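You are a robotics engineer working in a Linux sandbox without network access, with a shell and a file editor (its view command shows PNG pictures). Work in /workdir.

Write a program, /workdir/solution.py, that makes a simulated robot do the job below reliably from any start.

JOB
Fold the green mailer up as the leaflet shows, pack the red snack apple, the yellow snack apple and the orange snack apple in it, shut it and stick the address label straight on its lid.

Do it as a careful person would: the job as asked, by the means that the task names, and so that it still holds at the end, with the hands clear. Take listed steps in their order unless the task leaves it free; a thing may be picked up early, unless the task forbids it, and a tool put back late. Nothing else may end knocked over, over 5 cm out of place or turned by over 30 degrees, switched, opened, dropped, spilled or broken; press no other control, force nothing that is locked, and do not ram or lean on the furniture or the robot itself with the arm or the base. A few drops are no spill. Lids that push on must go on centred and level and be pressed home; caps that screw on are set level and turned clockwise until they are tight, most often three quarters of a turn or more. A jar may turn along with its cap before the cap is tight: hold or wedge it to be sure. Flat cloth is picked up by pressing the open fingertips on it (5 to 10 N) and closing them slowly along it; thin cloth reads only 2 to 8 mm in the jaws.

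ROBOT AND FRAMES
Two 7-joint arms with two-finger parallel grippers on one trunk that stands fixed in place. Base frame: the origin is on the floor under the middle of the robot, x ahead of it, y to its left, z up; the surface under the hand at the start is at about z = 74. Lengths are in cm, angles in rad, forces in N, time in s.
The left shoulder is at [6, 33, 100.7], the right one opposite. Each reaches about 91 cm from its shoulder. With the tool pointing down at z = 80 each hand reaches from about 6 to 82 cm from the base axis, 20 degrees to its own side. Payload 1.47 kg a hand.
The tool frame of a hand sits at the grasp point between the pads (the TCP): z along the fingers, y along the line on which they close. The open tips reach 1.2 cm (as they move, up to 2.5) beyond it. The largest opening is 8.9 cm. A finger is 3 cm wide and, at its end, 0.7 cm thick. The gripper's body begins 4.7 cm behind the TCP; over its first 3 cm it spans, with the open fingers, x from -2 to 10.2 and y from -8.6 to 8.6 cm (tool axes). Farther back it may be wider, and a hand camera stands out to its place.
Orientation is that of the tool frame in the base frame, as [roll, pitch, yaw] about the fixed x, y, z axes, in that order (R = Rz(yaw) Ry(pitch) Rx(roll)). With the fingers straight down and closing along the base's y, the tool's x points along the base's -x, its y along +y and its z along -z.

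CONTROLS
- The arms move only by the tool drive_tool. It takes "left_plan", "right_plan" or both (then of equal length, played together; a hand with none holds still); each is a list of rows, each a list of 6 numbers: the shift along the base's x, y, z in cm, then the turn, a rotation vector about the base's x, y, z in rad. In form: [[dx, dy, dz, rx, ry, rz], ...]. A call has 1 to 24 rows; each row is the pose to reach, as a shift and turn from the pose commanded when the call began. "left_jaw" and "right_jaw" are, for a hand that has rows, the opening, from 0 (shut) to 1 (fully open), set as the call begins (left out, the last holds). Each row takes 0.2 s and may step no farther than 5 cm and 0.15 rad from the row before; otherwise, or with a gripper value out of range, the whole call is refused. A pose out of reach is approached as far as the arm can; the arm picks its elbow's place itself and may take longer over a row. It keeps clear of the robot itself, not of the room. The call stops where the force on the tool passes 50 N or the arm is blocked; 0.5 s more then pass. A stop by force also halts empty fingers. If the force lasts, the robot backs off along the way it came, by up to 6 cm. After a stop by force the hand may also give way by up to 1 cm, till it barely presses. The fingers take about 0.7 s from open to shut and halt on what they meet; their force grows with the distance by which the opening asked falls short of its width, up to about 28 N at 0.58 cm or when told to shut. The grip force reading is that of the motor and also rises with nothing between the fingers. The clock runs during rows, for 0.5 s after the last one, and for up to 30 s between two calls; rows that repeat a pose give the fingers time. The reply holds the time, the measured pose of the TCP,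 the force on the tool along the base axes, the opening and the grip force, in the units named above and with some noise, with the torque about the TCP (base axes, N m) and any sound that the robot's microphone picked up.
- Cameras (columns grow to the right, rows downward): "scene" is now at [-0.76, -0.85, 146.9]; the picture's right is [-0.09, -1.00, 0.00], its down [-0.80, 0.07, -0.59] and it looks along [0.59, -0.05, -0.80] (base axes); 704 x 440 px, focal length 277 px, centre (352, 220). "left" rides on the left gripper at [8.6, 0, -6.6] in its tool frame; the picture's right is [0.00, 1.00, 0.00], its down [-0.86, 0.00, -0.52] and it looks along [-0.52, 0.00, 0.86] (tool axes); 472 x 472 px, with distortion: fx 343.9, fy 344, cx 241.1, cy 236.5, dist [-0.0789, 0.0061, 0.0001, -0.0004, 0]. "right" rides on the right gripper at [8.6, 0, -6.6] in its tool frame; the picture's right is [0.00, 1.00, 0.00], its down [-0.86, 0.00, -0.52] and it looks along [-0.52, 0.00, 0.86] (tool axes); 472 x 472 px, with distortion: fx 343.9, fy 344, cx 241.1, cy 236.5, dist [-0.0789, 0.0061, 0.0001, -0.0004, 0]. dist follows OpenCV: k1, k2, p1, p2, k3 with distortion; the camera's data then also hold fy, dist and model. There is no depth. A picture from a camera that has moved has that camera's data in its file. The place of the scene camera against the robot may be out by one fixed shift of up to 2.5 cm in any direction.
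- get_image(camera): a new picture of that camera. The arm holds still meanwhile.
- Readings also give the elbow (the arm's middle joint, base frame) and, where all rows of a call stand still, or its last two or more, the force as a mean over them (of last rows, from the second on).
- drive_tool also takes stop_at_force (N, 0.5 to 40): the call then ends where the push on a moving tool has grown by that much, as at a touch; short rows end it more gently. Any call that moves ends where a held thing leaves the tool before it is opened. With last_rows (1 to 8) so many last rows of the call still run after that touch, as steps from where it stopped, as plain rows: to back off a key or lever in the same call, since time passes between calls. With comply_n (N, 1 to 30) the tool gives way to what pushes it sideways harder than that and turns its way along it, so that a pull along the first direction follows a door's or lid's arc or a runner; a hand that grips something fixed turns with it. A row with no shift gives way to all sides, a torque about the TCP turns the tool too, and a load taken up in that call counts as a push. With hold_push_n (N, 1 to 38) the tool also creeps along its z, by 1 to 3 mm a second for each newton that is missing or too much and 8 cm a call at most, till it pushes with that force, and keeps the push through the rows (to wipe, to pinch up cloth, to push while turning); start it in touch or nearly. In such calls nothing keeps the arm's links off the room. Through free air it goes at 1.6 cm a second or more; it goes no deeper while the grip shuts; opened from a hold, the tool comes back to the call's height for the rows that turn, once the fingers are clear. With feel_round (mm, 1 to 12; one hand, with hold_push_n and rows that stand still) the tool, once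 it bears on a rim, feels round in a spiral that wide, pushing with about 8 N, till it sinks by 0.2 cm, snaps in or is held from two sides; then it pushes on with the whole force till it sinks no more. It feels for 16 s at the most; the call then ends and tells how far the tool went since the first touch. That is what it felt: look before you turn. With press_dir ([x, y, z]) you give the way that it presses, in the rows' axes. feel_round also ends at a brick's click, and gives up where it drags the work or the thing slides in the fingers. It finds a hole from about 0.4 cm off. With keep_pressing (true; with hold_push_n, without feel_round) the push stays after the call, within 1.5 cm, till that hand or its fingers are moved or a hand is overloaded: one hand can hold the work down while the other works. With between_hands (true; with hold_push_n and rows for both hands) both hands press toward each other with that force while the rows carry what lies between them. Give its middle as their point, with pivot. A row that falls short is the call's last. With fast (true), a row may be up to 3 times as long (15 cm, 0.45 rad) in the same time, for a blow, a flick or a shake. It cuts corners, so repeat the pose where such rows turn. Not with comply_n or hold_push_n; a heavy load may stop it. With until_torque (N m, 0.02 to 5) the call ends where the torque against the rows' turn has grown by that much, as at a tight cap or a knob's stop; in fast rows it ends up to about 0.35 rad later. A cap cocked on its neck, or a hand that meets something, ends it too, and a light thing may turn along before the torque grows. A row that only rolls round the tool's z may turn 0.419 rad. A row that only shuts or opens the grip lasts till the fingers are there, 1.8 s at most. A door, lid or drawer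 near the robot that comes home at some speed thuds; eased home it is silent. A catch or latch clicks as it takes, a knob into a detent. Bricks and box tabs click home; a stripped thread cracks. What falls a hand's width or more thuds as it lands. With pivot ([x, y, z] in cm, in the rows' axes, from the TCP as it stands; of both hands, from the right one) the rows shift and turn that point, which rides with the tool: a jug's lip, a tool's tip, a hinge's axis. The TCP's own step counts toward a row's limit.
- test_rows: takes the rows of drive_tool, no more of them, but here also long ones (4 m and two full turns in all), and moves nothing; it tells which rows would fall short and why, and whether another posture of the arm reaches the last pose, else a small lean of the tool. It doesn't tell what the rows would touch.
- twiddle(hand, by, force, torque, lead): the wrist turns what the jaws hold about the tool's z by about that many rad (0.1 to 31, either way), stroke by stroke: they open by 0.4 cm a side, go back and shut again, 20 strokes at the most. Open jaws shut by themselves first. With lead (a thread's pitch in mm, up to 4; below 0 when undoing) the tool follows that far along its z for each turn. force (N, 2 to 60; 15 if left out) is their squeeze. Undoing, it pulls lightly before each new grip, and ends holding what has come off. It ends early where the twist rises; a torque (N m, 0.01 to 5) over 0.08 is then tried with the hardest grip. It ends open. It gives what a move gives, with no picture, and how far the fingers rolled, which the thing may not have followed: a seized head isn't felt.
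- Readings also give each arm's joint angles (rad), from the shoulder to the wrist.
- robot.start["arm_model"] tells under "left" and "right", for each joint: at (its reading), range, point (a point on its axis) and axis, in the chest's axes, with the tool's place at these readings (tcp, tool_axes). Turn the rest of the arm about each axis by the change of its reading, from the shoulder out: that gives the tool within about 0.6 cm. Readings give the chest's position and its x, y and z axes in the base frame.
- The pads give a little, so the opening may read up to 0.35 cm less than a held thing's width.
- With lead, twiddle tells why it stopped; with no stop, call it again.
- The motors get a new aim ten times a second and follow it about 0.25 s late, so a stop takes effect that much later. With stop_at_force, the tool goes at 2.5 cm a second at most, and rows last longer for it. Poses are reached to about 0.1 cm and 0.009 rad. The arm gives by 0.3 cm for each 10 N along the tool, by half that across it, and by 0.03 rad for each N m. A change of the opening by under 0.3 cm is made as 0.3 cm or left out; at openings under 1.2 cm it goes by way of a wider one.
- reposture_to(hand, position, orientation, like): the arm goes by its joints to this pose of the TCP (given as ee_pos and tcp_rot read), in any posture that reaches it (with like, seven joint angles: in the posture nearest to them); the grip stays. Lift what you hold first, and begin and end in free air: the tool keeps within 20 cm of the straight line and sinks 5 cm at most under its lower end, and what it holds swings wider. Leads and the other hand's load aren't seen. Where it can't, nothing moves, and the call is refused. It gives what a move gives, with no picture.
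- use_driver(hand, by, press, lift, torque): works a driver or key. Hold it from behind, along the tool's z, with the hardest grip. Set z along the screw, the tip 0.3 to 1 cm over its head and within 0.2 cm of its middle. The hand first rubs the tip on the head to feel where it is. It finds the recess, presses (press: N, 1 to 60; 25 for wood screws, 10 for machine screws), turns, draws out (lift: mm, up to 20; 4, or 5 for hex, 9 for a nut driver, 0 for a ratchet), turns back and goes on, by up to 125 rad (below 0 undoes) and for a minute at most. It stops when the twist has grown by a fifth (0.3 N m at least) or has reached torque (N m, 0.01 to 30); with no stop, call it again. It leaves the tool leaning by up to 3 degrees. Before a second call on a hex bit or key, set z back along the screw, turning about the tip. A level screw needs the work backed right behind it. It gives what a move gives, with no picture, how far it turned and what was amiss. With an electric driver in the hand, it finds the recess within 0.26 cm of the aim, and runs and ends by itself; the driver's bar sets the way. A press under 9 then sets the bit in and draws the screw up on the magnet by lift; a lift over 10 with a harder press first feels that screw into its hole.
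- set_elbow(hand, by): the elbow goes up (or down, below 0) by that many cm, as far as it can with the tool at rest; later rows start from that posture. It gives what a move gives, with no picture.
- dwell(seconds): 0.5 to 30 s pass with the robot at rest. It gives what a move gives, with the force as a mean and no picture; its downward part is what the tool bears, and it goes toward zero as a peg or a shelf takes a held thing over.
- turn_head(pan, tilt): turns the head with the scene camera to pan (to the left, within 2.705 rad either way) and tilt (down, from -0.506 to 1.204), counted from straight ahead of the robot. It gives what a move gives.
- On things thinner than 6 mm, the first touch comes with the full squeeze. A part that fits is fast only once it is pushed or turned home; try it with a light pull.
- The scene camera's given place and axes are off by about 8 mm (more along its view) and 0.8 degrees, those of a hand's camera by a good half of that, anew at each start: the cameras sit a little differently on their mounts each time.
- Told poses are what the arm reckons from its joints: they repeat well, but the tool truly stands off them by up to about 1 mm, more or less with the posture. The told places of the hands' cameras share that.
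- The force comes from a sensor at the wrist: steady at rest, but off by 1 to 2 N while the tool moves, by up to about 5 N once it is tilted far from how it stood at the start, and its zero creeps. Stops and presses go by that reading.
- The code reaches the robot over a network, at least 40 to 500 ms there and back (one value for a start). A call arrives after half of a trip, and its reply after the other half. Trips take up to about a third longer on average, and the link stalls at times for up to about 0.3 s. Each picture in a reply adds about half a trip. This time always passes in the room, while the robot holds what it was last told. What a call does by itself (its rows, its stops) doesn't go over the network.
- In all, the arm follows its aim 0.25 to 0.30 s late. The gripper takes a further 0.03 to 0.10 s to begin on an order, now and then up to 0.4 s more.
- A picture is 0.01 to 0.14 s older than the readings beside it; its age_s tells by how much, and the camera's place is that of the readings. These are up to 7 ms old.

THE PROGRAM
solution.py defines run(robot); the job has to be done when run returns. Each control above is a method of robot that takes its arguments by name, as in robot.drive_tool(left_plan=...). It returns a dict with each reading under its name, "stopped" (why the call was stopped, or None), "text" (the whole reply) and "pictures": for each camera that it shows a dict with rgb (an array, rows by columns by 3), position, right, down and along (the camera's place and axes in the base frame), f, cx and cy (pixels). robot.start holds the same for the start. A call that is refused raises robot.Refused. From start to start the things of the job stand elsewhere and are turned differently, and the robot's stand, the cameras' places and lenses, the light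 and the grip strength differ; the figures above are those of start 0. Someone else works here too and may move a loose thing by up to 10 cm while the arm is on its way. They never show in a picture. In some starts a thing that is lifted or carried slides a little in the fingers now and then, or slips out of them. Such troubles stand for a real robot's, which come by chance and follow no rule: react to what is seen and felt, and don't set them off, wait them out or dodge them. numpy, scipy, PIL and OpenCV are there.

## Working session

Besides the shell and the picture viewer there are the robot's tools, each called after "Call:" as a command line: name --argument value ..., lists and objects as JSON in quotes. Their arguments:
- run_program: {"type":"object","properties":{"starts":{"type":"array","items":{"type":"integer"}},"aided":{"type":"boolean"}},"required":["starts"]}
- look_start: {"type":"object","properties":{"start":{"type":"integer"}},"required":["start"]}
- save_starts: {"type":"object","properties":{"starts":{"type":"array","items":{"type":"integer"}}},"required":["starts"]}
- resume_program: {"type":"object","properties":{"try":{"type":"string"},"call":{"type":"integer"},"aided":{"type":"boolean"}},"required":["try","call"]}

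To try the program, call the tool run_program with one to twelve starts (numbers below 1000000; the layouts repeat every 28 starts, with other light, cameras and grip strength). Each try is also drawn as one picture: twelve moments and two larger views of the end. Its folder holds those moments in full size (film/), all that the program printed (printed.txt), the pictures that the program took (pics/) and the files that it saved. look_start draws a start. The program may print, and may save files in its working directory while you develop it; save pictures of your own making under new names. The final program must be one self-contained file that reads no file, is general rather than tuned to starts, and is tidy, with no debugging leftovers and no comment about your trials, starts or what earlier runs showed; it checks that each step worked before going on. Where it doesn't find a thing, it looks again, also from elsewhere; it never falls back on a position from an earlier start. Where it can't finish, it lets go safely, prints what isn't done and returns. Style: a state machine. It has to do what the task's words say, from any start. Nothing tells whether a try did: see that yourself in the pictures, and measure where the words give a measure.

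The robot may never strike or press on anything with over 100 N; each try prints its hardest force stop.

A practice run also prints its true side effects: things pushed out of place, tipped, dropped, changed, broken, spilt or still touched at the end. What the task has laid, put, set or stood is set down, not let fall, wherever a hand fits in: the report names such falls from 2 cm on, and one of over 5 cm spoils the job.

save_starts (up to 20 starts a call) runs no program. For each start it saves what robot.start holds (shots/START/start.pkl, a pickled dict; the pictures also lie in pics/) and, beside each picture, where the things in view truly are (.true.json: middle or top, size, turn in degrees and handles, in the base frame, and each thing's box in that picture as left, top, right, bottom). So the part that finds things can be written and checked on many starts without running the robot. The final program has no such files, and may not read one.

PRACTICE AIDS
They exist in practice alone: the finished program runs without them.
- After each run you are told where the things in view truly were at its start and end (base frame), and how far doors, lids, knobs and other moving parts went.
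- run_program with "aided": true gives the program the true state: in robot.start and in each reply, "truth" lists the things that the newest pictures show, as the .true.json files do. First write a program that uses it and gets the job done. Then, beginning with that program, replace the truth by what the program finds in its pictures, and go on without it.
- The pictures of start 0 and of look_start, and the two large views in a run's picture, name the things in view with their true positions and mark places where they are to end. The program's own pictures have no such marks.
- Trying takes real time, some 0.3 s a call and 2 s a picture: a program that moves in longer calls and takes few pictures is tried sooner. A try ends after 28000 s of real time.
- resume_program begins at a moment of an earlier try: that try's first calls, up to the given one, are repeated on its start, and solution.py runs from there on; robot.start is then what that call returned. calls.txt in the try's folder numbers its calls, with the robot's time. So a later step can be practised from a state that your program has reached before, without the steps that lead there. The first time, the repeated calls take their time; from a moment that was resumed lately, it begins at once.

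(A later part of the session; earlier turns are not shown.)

```bash
cd /workdir; ls /tmp/bash_jobs.1000/d65d7e166bc5; cat /tmp/bash_jobs.1000/d65d7e166bc5/stdout | tail -60; cat dev/mockall.sh; nproc
```

```text
pid
stderr
stdout
waiter
#!/bin/bash
cd /workdir; (python3 dev/mock2.py $(seq 0 2 27) > /tmp/m0.txt 2>&1 & python3 dev/mock2.py $(seq 1 2 27) > /tmp/m1.txt 2>&1; wait)
cat /tmp/m0.txt /tmp/m1.txt | sed -E 's/^ +back wall.*(close.*)/     \1/; s/: sim.*parks/ parks/; s/ cpu.*//' | tr -s ' ' | tr '\n' ' ' | sed 's/== /\n/g' | cut -c1-260; echo
2
```

```bash
cd /workdir; wc -l src/*
```

```text
   411 src/a_core.py
   441 src/b_sight.py
   505 src/c_moves.py
   379 src/d_plan.py
   554 src/e_job.py
  2290 total
```

```bash
cd /workdir; cat /tmp/m0.txt /tmp/m1.txt | tail -20; ps aux | grep mock2 | head; cat src/a_core.py
```

```text
agent    10703  0.0  0.0   4320  2608 ?        S    17:34   0:00 grep mock2
"""Folds the mailer, packs the three apples, shuts the lid and sticks the label on it."""
import collections
import contextlib
import functools
import heapq
import itertools
import math
import re

import cv2
import numpy as np
from scipy.optimize import least_squares
from scipy.spatial import cKDTree
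from scipy.spatial.transform import Rotation

X, Y, UP = np.eye(3)
OPEN = 8.89
TABLE = 74.0


class Trouble(Exception):
    """A step did not go as planned. It may name an earlier step to go back to."""

    def __init__(self, what, back_to=None):
        super().__init__(what)
        self.back_to = back_to


# ---------------------------------------------------------------- geometry

def vec(*values):
    return np.array(values, float)


def sin(degrees):
    return math.sin(math.radians(degrees))


def cos(degrees):
    return math.cos(math.radians(degrees))


def signed(degrees):
    return (degrees + 180) % 360 - 180


def norm(v):
    return float(np.linalg.norm(v))


def unit(v):
    return np.asarray(v, float) / norm(v)


def spin(rotvec):
    return Rotation.from_rotvec(rotvec).as_matrix()


def rot(axis, degrees):
    return spin(unit(axis) * math.radians(degrees))


def turn_between(first, second):
    return Rotation.from_matrix(second @ first.T).as_rotvec()


def axes(fingers, camera):
    """Tool axes from the direction of the fingers and the side that the camera is on."""
    z = unit(fingers)
    x = unit(np.asarray(camera, float) - z * (z @ camera))
    return np.column_stack([x, np.cross(z, x), z])


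def tip_reach(gap):
    """How far the fingertips stand out beyond the TCP at an opening."""
    return math.sqrt(5.5 ** 2 - (gap / 2 - 0.9) ** 2) - 2.99


class Pose:
    """Place and axes of a tool in the base frame."""

    def __init__(self, p, R):
        self.p, self.R = np.asarray(p, float), R

    def __add__(self, shift):
        return Pose(self.p + shift, self.R)

    def back(self, distance):
        return self + -distance * self.R[:, 2]

    def near(self, other, distance, radians):
        return norm(self.p - other.p) < distance and norm(turn_between(self.R, other.R)) < radians

    def turned(self, centre, R):
        return Pose(centre + R @ (self.p - centre), R @ self.R)

    def carried(self, start, end):
        """This pose, taken along as another one goes from start to end."""
        return self.turned(start.p, end.R @ start.R.T) + (end.p - start.p)

    def steps_to(self, goal, step, turn):
        rotvec = turn_between(self.R, goal.R)
        n = max(1, math.ceil(max(norm(goal.p - self.p) / step, norm(rotvec) / turn) - 1e-6))
        return [Pose(self.p + (goal.p - self.p) * i / n, spin(rotvec * i / n) @ self.R)
                for i in range(1, n + 1)]


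ORIGIN = Pose(np.zeros(3), np.eye(3))


class Frame:
    """A level frame; mirrored (side -1), it lets one set of moves serve both sides."""

    def __init__(self, x, y, yaw, side=1, z=TABLE):
        self.x, self.y, self.yaw = x, y, yaw
        self.origin = vec(x, y, z)
        self.R = rot(UP, yaw) * vec(side, 1, 1)

    def side(self, side):
        return Frame(self.x, self.y, self.yaw, side)

    def near(self, other, distance, degrees):
        return norm(self.origin - other.origin) < distance and abs(signed(self.yaw - other.yaw)) < degrees

    def point(self, *local):
        return self.origin + self.R @ vec(*local)

    def along(self, *local):
        return self.R @ vec(*local)

    def local(self, point):
        return (np.asarray(point) - self.origin) @ self.R

    def tip(self, point, fingers, camera, gap=0.0, pad=None):
        """The pose with the fingertips, or the tip on the side named by pad, at a point."""
        R = axes(self.along(*fingers), self.along(*camera))
        p = self.point(*point) - R[:, 2] * tip_reach(gap)
        if pad is not None:
            p -= R[:, 1] * np.sign(R[:, 1] @ self.along(*pad)) * gap / 2
        return Pose(p, R)

    def touch(self, point, normal, fingers, camera):
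        """The pose with the leading corner of the shut fingertips at a point of a face."""
        R = axes(fingers, camera)
        lead = R[:, :2] @ (vec(1.45, 0.7) * np.clip(8 * normal @ R[:, :2], -1, 1))
        return self.tip(vec(*point) + lead, fingers, camera)


# ---------------------------------------------------------------- the arms

@functools.lru_cache
def hand_shape(gap):
    """Points on the fingers, the camera and the wrist, in the tool frame."""
    reach, half = tip_reach(gap), gap / 2
    finger = [(half + 0.7, reach), (half + 1, reach - 2.5), (half + 2.2, reach - 4.3), (half + 3.7, reach - 5.8),
              (max(half + 4.1, 5.5), -7), (max(half + 2.5, 5.5), -9)]
    points = [(x, side * y, z) for x in (-1.6, 1.6) for side in (-1, 1) for y, z in finger]
    points += itertools.product((6.5, 10.2), (-2.3, 2.3), (-4.7, -7.4, -10))
    points += [(4.6 * cos(a), 4.6 * sin(a), z) for a in range(0, 360, 45) for z in range(-30, -9, 4)]
    return np.array(points)


def hand_points(pose, gap):
    return hand_shape(round(gap, 1)) @ pose.R.T + pose.p


class Kinematics:
    """Forward and inverse kinematics of one arm."""

    def __init__(self, model, chest):
        self.at = np.array(model['at'])
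        self.limits = np.array(model['range'])
        self.points = np.array(model['point']) + chest
        self.axes = np.array([unit(a) for a in model['axis']])
        self.tool = Pose(np.array(model['tcp']) + chest, np.array(model['tool_axes']).T)

    def chain(self, q):
        R, shift, points, joint_axes = np.eye(3), np.zeros(3), [], []
        for point, axis, turn in zip(self.points, self.axes, spin(self.axes * (q - self.at)[:, None])):
            points.append(R @ point + shift)
            joint_axes.append(R @ axis)
            shift = shift + R @ (point - turn @ point)
            R = R @ turn
        return Pose(R @ self.tool.p + shift, R @ self.tool.R), np.array(points), np.array(joint_axes)

    def refine(self, goal, q, rounds):
        """Damped steps toward the goal that also bring the elbow upright."""
        for left in range(rounds, -1, -1):
            now, points, joint_axes = self.chain(q)
            error = np.r_[(goal.p - now.p) / 30, turn_between(now.R, goal.R)]
            if left == 0:
                return q, norm(error)
            J = np.r_[np.cross(joint_axes, now.p - points).T / 30, joint_axes.T]
            inverse = J.T @ np.linalg.inv(J @ J.T + 1e-3 * np.eye(6))
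            upright = -0.4 * q[2] * np.eye(7)[2] * (left > 3)
            dq = inverse @ error + upright - inverse @ (J @ upright)
            q = q + dq / max(1, np.abs(dq).max() / 0.4)
            q[:6] = np.clip(q[:6], self.limits[:6, 0] + 0.03, self.limits[:6, 1] - 0.03)

    def posture(self, goal):
        """Joint angles at the goal with the elbow up and the wrist bent down, or None."""
        reach = goal.p - self.points[0]
        heading = math.atan2(reach[1], reach[0]) * self.axes[0][2]
        for roll in (0.0, 1.2, -1.2, 2.4, -2.4):
            q = vec(heading, 0.2, 0, 1.5, roll, 1.1, 0)
            twist = self.chain(q)[0].R.T @ goal.R
            q[6] = -math.atan2(twist[1, 0] - twist[0, 1], twist[0, 0] + twist[1, 1]) * np.sign(
                -self.axes[6] @ self.tool.R[:, 2])
            q, error = self.refine(goal, q, 22)
            if error < 5e-3 and q[5] > 0:
                q[6] = (q[6] + math.pi) % (2 * math.pi) - math.pi
                return q
        return None

    def passes(self, way, spare=0.13):
        """How many of these poses the arm gets through, with that much room left in its joints."""
        q = self.posture(way[0])
        if q is None:
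            return 0
        for count, (start, end) in enumerate(zip(way[:1] + way, way)):
            for pose in start.steps_to(end, 6, 0.25):
                q, error = self.refine(pose, q, 4)
                if error > 0.01 or q[3] < 0.72 or min(3.08 - q[3], q[5] - 0.02, *(3.05 - np.abs(q[[4, 6]]))) < spare:
                    return count
        return len(way)

    def follows(self, way, spare=0.13):
        return self.passes(way, spare) == len(way)


class Arm:
    """One arm: its readings, and the rows that take it somewhere."""

    def __init__(self, bot, name, model, chest):
        self.bot, self.name = bot, name
        self.side = 1 if name == 'right' else -1
        self.kinematics = Kinematics(model, chest)
        self.shoulder = self.kinematics.points[0]
        self.aim, self.jaw = self.pose, OPEN

    def reading(self, key):
        return np.array(self.bot.reply[f'{self.name}_{key}'], float)

    @property
    def pose(self):
        return Pose(self.reading('ee_pos'), Rotation.from_euler('xyz', self.reading('tcp_rot')).as_matrix())

    @property
    def force(self):
        return self.reading('wrist_force')

    @property
    def gap(self):
        return float(self.reading('finger_gap'))

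    @property
    def tip(self):
        return self.pose.back(-tip_reach(self.gap)).p

    @property
    def links(self):
        """Points along the arm, from its shoulder to its fingers."""
        joints = np.r_[self.kinematics.chain(self.reading('joint angles'))[1], [self.pose.back(5).p]]
        return np.concatenate([np.linspace(start, end, 8) for start, end in zip(joints, joints[1:])])

    def line(self, *way, step=3.0, turn=0.14):
        """Rows straight through the given poses."""
        rows = [self.aim]
        for pose in way:
            rows += rows[-1].steps_to(pose, step, turn)
        return rows[1:]

    def route(self, goal, *via):
        """Rows through free air: the TCP passes the via points while the joints turn evenly."""
        first, last = self.reading('joint angles'), self.kinematics.posture(goal)
        if last is None:
            raise Trouble(f'the {self.name} arm cannot reach {goal.p.round()}')
        last[6] = np.clip(last[6], -3.0, 3.0)
        points = np.array([self.aim.p, *via, goal.p])
        run = np.r_[0, np.cumsum(np.linalg.norm(np.diff(points, axis=0), axis=1))]
        shares = np.linspace(0, 1, 61)
        turns = [self.kinematics.chain(first + s * (last - first))[0].R for s in shares]
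        off_first, off_last = turn_between(turns[0], self.aim.R), turn_between(turns[-1], goal.R)
        dense = [Pose([np.interp(s * run[-1], run, points[:, i]) for i in range(3)],
                      spin((1 - s) * off_first + s * off_last) @ R) for s, R in zip(shares, turns)]
        cost = np.r_[0, np.cumsum([max(norm(b.p - a.p) / 4.8, norm(turn_between(a.R, b.R)) / 0.146) + 1e-9
                                   for a, b in zip(dense, dense[1:])])]
        rows = []
        for place in np.interp(np.linspace(0, cost[-1], math.ceil(cost[-1]) + 1)[1:], cost, np.arange(61)):
            i = min(int(place), 59)
            a, b, share = dense[i], dense[i + 1], place - i
            rows.append(Pose(a.p + share * (b.p - a.p), spin(share * turn_between(a.R, b.R)) @ a.R))
        return rows

    def free_route(self, goal, *via, gap=None):
        """The route to a goal, or a detour where that would brush against something."""
        def room(poses):
            return self.bot.clearance(self, np.concatenate(
                [hand_points(pose, max(self.gap, gap or 0)) for pose in poses]))

        start, end = self.aim.p, goal.p
        outward = -self.side * Y
        shifts = [size * unit(way) for size in (6, 12, 18) for way in (UP, outward, -X, UP + outward, outward - X)]
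        detours = [via] + [detour for shift in shifts
                           for detour in ([(start + end) / 2 + shift], [start + shift, end + shift])]
        enough, routes = min(2.5, room([self.aim, goal]) - 0.3), []
        for detour in detours:
            rows = self.route(goal, *detour)
            routes.append((min(room(rows), enough) - 20 * (not self.kinematics.follows(rows[1:-1] or rows)), rows))
            if routes[-1][0] >= enough:
                break
        return max(routes, key=lambda route: route[0])[1]

    def move(self, *way, gap=None, step=3.0, turn=0.14, **options):
        return self.bot.play({self: self.line(*way, step=step, turn=turn)}, {self: gap}, **options)

    def travel(self, goal, *via, gap=None):
        self.bot.travel({self: self.free_route(goal, *via, gap=gap)}, gap)

    def swing_to(self, goal):
        """Goes to a pose by the joints, and so brings the elbow upright."""
        self.bot.reply = self.bot.ask('reposture_to', hand=self.name, position=goal.p.tolist(),
                                      orientation=Rotation.from_matrix(goal.R).as_euler('xyz').tolist(),
                                      like=self.kinematics.posture(goal).tolist())
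        self.aim = self.pose

    def raise_elbow(self):
        """Brings an elbow that has wandered to the side upright again, while the other hand keeps its press."""
        other, (_, lift, roll) = self.bot.other(self), self.reading('joint angles')[:3]
        if abs(math.sin(lift) * math.sin(roll)) > 0.2:
            force = other.force[2]
            self.bot.reply = self.bot.ask('set_elbow', hand=self.name, by=8)
            self.aim, other.aim = self.pose, other.pose
            other.bear(force)

    def grip(self, gap):
        return self.bot.play({self: [self.aim]}, {self: gap})

    def press(self, pose, force):
        """Sets the fingertips down at a pose and bears on them with that force."""
        self.move(pose + 0.5 * UP)
        idle = self.force[2]
        self.move(pose + -0.2 * UP, step=0.25)
        self.bear(idle + force)

    def bear(self, force):
        """Goes down or up a little till the upward force on the tool reads about so much."""
        for _ in range(5):
            miss = force - self.force[2]
            if abs(miss) < 2.5:
                return
            self.move(self.aim + -UP * np.clip(miss / 32, -0.3, 0.3))


class Bot:
    """Both arms, played together."""

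    def __init__(self, robot, clearance):
        self.robot, self.reply, self.clearance, self.clicks = robot, robot.start, clearance, 0
        chest = np.array(robot.start['chest position'])
        self.left, self.right = self.arms = [
            Arm(self, name, robot.start['arm_model'][name], chest) for name in ('left', 'right')]

    def other(self, arm):
        return self.left if arm is self.right else self.right

    def ask(self, control, **arguments):
        """Uses a control, and listens for the clicks of the mailer's tabs."""
        reply = getattr(self.robot, control)(**arguments)
        self.clicks += reply['text'].partition('heard:')[2].split('\n')[0].count('click')
        return reply

    def play(self, plans, gaps=None, **options):
        """Runs the rows, and tells whether a touch that was asked for ended them. Any other stop is trouble,
        unless card has only sprung out of open jaws, or an arm that touches nothing has lagged at its goal."""
        count = max(map(len, plans.values()))
        plans = {arm: (plan + plan[-1:] * count)[:count] for arm, plan in plans.items()}
        call = dict(options)
        for arm, plan in plans.items():
            call[f'{arm.name}_plan'] = [np.r_[pose.p - arm.aim.p, turn_between(arm.aim.R, pose.R)].tolist()
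                                        for pose in plan[:24]]
            if gaps and gaps.get(arm) is not None:
                arm.jaw = gaps[arm]
                call[f'{arm.name}_jaw'] = min(1.0, arm.jaw / OPEN)
        self.reply = self.ask('drive_tool', **call)
        stopped, done = self.reply['stopped'] or '', min(count, 24)
        short = [arm.name for arm, plan in plans.items() if not arm.pose.near(plan[done - 1], 2.0, 0.1)]
        for arm in self.arms if stopped else plans:
            arm.aim = arm.pose if stopped or short else plans[arm][done - 1]
        named = [arm for arm in self.arms if f'{arm.name} hand' in stopped] or plans
        sprung = 'left the tool' in stopped and all(arm.jaw > 1 for arm in named)
        lagged = 'blocked' in stopped and not short and all(norm(arm.force) < 8 for arm in named)
        if sprung and (row := re.search(r'row (\d+)', stopped)):
            done = min(int(row[1]), done)
            return self.play({arm: arm.line(plan[done - 1]) + plan[done:] for arm, plan in plans.items()},
                             gaps, **options)
        if stopped and 'stop_at_force' in options and not re.search('limit|blocked|left the tool', stopped):
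            return True
        if short or stopped and not (sprung or lagged):
            raise Trouble(stopped or f'the {short[0]} arm fell short')
        return done < count and self.play(
            {arm: arm.line(plan[done], step=4.9, turn=0.149) + plan[done + 1:] for arm, plan in plans.items()},
            **options)

    def travel(self, plans, gap=None):
        """Runs rows through free air, and there makes up for what stops have shifted the arms' aims."""
        self.play(plans, dict.fromkeys(plans, gap))
        if any(norm(arm.pose.p - arm.aim.p) > 0.15 for arm in plans):
            self.reply = self.ask('dwell', seconds=0.5)
            for arm in plans:
                arm.aim = arm.pose
```

```bash
cd /workdir; cat src/e_job.py | head -290
```

```text
# ---------------------------------------------------------------- the job

class Job:
    """The state machine. Each state does one step and checks it; the next one follows unless it names another."""

    TRIES = 4

    def __init__(self, robot):
        self.robot, self.bot = robot, Bot(robot, self.clearance)
        self.eyes, (self.left, self.right) = Eyes(self.bot), self.bot.arms
        self.room = self.plan = None
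        self.worker, self.holder, self.hold_at = self.right, None, None
        self.apples, self.packed, self.load = [], 0, None
        self.pinch, self.labelled = None, False
        left, right = (lambda step, arm=arm: functools.partial(step, arm) for arm in self.bot.arms)
        self.states = {
            'survey': self.survey, 'slide': self.slide, 'back wall': self.back_wall, 'front wall': self.front_wall,
            'right ears': right(self.ears), 'left ears': left(self.ears),
            'left flap': left(self.flap), 'left latch': left(self.latch),
            'right flap': right(self.flap), 'right latch': right(self.latch),
            'place': self.place, 'pack': self.pack, 'right wing': self.right_wing, 'left wing': self.left_wing,
            'tuck': self.tuck, 'crease': self.crease, 'shut': self.shut,
            'peel': self.peel, 'stick': self.stick, 'smooth': self.smooth}

    def run(self, state='survey'):
        names, failures = [*self.states, 'done'], collections.Counter()
        while state != 'done':
            try:
                state = self.states[state]() or names[names.index(state) + 1]
            except (Trouble, self.robot.Refused) as trouble:
                print(f'{state}: {trouble}')
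                failures[state] += 1
                self.back_off()
                if failures[state] == self.TRIES:
                    self.put_label_back()
                    print('Not done:', ', '.join(names[names.index(state):-1]))
                    return
                state = getattr(trouble, 'back_to', None) or state
        print('The mailer is folded, packed, shut and labelled.')

    # Moving about and looking.

    def clearance(self, arm, points):
        """How near points of this arm's hand come to anything that is known."""
        other = self.bot.other(arm)
        gaps = [apart(points, hand_points(other.pose, other.gap)) - 5]
        gaps += [apart(points, [(*apple, TABLE + APPLE)]) - APPLE for apple in self.apples]
        if self.room:
            gaps += [self.room.clearance(points), apart(points, MAILER.surface(self.eyes.state))]
        return min(gaps)

    def stand_aside(self, *arms):
        for arm in arms or self.bot.arms:
            if arm is self.holder:
                self.let_go()
            if norm(arm.aim.p - aside(arm).p) > 2:
                arm.travel(aside(arm))

    def look(self, hand, *loose):
        self.worker = hand
        lookout(hand, self.eyes.box)
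        return self.eyes.track([hand], loose)

    def approach(self, poise, arms, *loose):
        """Goes to poses near the mailer and looks, till the mailer lies where it was expected."""
        for _ in range(3):
            expected = self.eyes.box
            poise(expected)
            if self.eyes.track(arms, loose).near(expected, 1.5, 5):
                return self.eyes.box
        raise Trouble('the mailer does not stay in its place')

    def angle(self, hinge):
        return self.eyes.state[hinge]

    def expect(self, hinge, low, high, back_to=None):
        if not low <= self.angle(hinge) <= high:
            name = hinge if isinstance(hinge, str) else f'{"right" if hinge[1] > 0 else "left"} {hinge[0]}'
            raise Trouble(f'the {name} panel stands at {self.angle(hinge):.0f} degrees', back_to)

    def careful(self):
        return contextlib.suppress(Trouble, self.robot.Refused)

    def back_off(self):
        """Takes the hands away, sets a carried apple down and looks at what has become of the mailer."""
        for arm in self.bot.arms:
            if arm is not self.holder and arm.pose.p[2] < TABLE + 26:
                with self.careful():
                    if arm.gap < 2 and not (self.pinch and arm is self.left):
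                        arm.grip(3)
                    arm.move(arm.aim.back(8), arm.aim.back(10) + 4 * UP)
        with self.careful():
            if self.holder:
                self.let_go()
        with self.careful():
            if self.load:
                self.park('pack' if self.angle(('outer', 1)) > 80 else 'slide')
        with self.careful():
            self.stand_aside()
            if self.plan:
                self.eyes.track([])
        with self.careful():
            if self.plan:
                self.look(self.worker)
                self.stand_aside()

    def put_label_back(self):
        if self.pinch:
            with self.careful():
                grip = label_grip(self.room.feeder, self.pinch) + UP
                self.left.travel(grip + 10 * UP)
                self.left.move(grip, step=1)
                self.left.grip(4)
                self.left.move(grip.back(8))
                self.stand_aside()

    # Holding the mailer by its lid.

    def hold(self, arm, station):
        if self.holder is not arm:
            if self.holder:
                self.stand_aside(self.holder)
            box = self.approach(lambda box: poise_at_lid(arm, box, self.angle('back'), self.angle('lid')),
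                                [arm], 'back')
            self.holder, self.hold_at = arm, (box, self.angle('back'), self.angle('lid'))
            grip_lid(arm, *self.hold_at)
        if not 0.12 < arm.gap < 0.6:
            raise Trouble('the lid is not between the fingers')
        if not station.near(self.hold_at[0], 3, 8):
            self.stand_aside(self.bot.other(arm))
        self.hold_at = (station, *self.hold_at[1:])
        arm.move(lid_grip(arm, *self.hold_at), step=1.5)
        self.eyes.state = placed(self.eyes.state, station)

    def let_go(self):
        """Eases the back wall to where it will stay by itself, and leaves the lid."""
        arm, self.holder = self.holder, None
        for shape in (self.eyes.state, *self.eyes.shapes):
            shape['wing', 1] = min(shape['wing', 1], LID_CREASED['wing', 1])
            if shape['back'] > 80 > max(shape['outer', 1], shape['outer', -1]):
                shape.update(BACK_UP)
        if self.hold_at and 0.12 < arm.gap < 0.6:
            box, back, lid = self.hold_at
            arm.move(*[lid_grip(arm, box, angle, lid) for angle in np.linspace(back, self.angle('back'), 5)], step=1.5)
        leave_lid(arm)

    def ready(self, stage, *loose):
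        """Makes room for a stage, brings the mailer there by its lid and looks at it.
        If it is not where the hand has put it, the lid has slid in the fingers and is gripped anew."""
        self.clear_way(stage)
        hand, station = self.plan.hands[stage], self.plan.stations[stage]
        self.hold(self.bot.other(hand), station)
        if not self.look(hand, *loose).near(station, 0.8, 2.2):
            self.let_go()
            self.hold(self.bot.other(hand), station)
            self.look(hand, *loose)
        return self.eyes.box

    # The other things on the table.

    def inside(self, apple):
        return self.angle(('outer', 1)) > 80 and (np.abs(self.eyes.box.local((*apple, 0))[:2]) < (10, 6.5)).all()

    def loose_apples(self, view):
        return [apple for apple in spot_apples(view, self.eyes.state)
                if self.room.on_table(apple) and not self.inside(apple)]

    def find_apples(self):
        """Looks for the apples that are not packed: with the head, and then with the hands."""
        self.stand_aside(self.right)
        self.apples = self.loose_apples(self.eyes.view('scene'))
        for arm, (x, y) in itertools.product((self.right, self.left), ((12, -45), (32, -40), (32, -12), (8, -15))):
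            if len(self.apples) + self.packed >= 3:
                return
            pose = viewpoint(arm, self.room, vec(self.room.edge(0) + x, y * arm.side, TABLE), 130, 30)
            if pose:
                self.stand_aside()
                arm.travel(pose, gap=OPEN)
                self.apples += [apple for apple in self.loose_apples(self.eyes.view(arm.name))
                                if all(norm(apple - known) > 4 for known in self.apples)]
        if len(self.apples) + self.packed < 3:
            raise Trouble('an apple is missing')

    def check_table(self, stage):
        """Looks whether an apple or the feeder has been moved. If so, finds it and plans anew."""
        view = self.eyes.view('scene')
        feeder_moved = feeder_has_left(view, placed(self.eyes.state, self.room.feeder), self.bot.arms)
        if len(self.apples) + self.packed < 3 or self.apples and any(
                all(norm(apple - known) > 4 for known in self.apples) for apple in self.loose_apples(view)):
            self.find_apples()
        if feeder_moved:
            self.stand_aside()
            if label := spot_label(self.eyes.view('scene'), self.eyes.state):
                self.room.feeder = frame_of(label)
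                self.plan.lay_out(stage, None if stage == 'slide' else self.eyes.box)

    def reachable(self, arm, poses):
        """The first of these poses at an apple that the arm reaches from above without touching anything."""
        return next((pose for pose in poses if self.clearance(arm, np.concatenate(
            [hand_points(pose.back(distance), OPEN) for distance in (0, 2, 5)])) > 0.8
            and arm.kinematics.follows([pose + 11 * UP, pose.back(6), pose])), None)

    def pick(self, apple, tool, off=0.0):
        self.apples = [other for other in self.apples if other is not apple]
        for _ in range(3):
            arm, grip = next(((arm, grip) for arm in (self.right, self.left) if (
                grip := self.reachable(arm, apple_grips(arm, apple, tool, off)))), (None, None))
            if not grip:
                raise Trouble('an apple is out of reach')
            if arm is self.left:
                self.stand_aside()
            elif arm is self.holder:
                self.let_go()
            arm.travel(grip + 11 * UP, gap=OPEN)
            seen = [place for place in self.loose_apples(self.eyes.view(arm.name))
                    if all(norm(place - other) > 3 for other in self.apples)]
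            if not seen:
                raise Trouble('an apple is not where it was')
            place = min(seen, key=lambda place: norm(place - apple))
            shift, apple = vec(*(place - apple), 0), place
            if norm(shift) < 2:
                self.load = arm, grip.R
                take_apple(arm, grip + shift)
                return self.check_load()
        raise Trouble('an apple does not stay in its place')

    def check_load(self):
        arm = self.load[0]
        if not 4.3 < arm.gap < 6.3:
            self.load = None
            raise Trouble('there is no apple in the hand')
        return arm

    def park(self, stage):
        arm, tool = self.check_load(), self.load[1]
        for place in self.plan.parking_places(arm.pose.p[:2], self.apples, stage)[:60]:
            put = self.reachable(arm, apple_grips(arm, place, tool, leans=[0]))
            if put:
                arm.travel(put + 9 * UP)
                set_apple_down(self.check_load(), put, 2.5, 2.5)
                self.load, self.apples = None, self.apples + [place]
                arm.move(put + 11 * UP)
                return
        raise Trouble('there is no place to park an apple')

    def clear_way(self, stage):
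        """Parks the apples that stand where a stage needs room."""
        self.check_table(stage)
        while blocking := [apple for apple in self.apples if not self.plan.free_stages(apple, stage)]:
            self.pick(min(blocking, key=lambda apple: apple[1]), axes(-UP, X))
            self.park(stage)

    # The states that fold the box.

    def survey(self):
        """Finds everything, and the errors of the cameras, and plans the work."""
        for arm in self.bot.arms:
            with self.careful():
                arm.swing_to(aside(arm))
        self.stand_aside()
        for pan, tilt in ((None, None), (-0.1, 0.9), (0.3, 0.8), (-0.4, 0.8)):
            if tilt:
                self.robot.turn_head(pan=pan, tilt=tilt)
            views = [self.eyes.view('scene')]
            blank, label = spot_blank(views[0], self.eyes.state), spot_label(views[0], self.eyes.state)
            if blank and label:
                break
        else:
            raise Trouble('the blank or the label is not in sight')
        self.eyes.state.update(blank)
        self.room = Room(views[0], self.eyes.state, label, spot_apples(views[0], self.eyes.state))
        for arm in self.bot.arms:
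            for heading, height in ((205, 27), (320, 20), (80, 27)):
                if pose := viewpoint(arm, self.room, self.eyes.box.point(*PIVOT), heading, height):
                    arm.travel(pose, gap=OPEN)
                    views.append(self.eyes.view(arm.name))
            self.stand_aside(arm)
        self.eyes.calibrate(views)
        label = spot_label(views[0], self.eyes.state) or label
        self.room = Room(views[0], self.eyes.state, label, spot_apples(views[0], self.eyes.state))
        self.find_apples()
        self.plan = Plan(self.bot, self.room)

    def slide(self):
        """Brings the flat blank to the table's edge, with its lid away from the robot."""
        self.check_table('slide')
        strokes = self.plan.slide(self.eyes.box)
        self.clear_way('slide')
```

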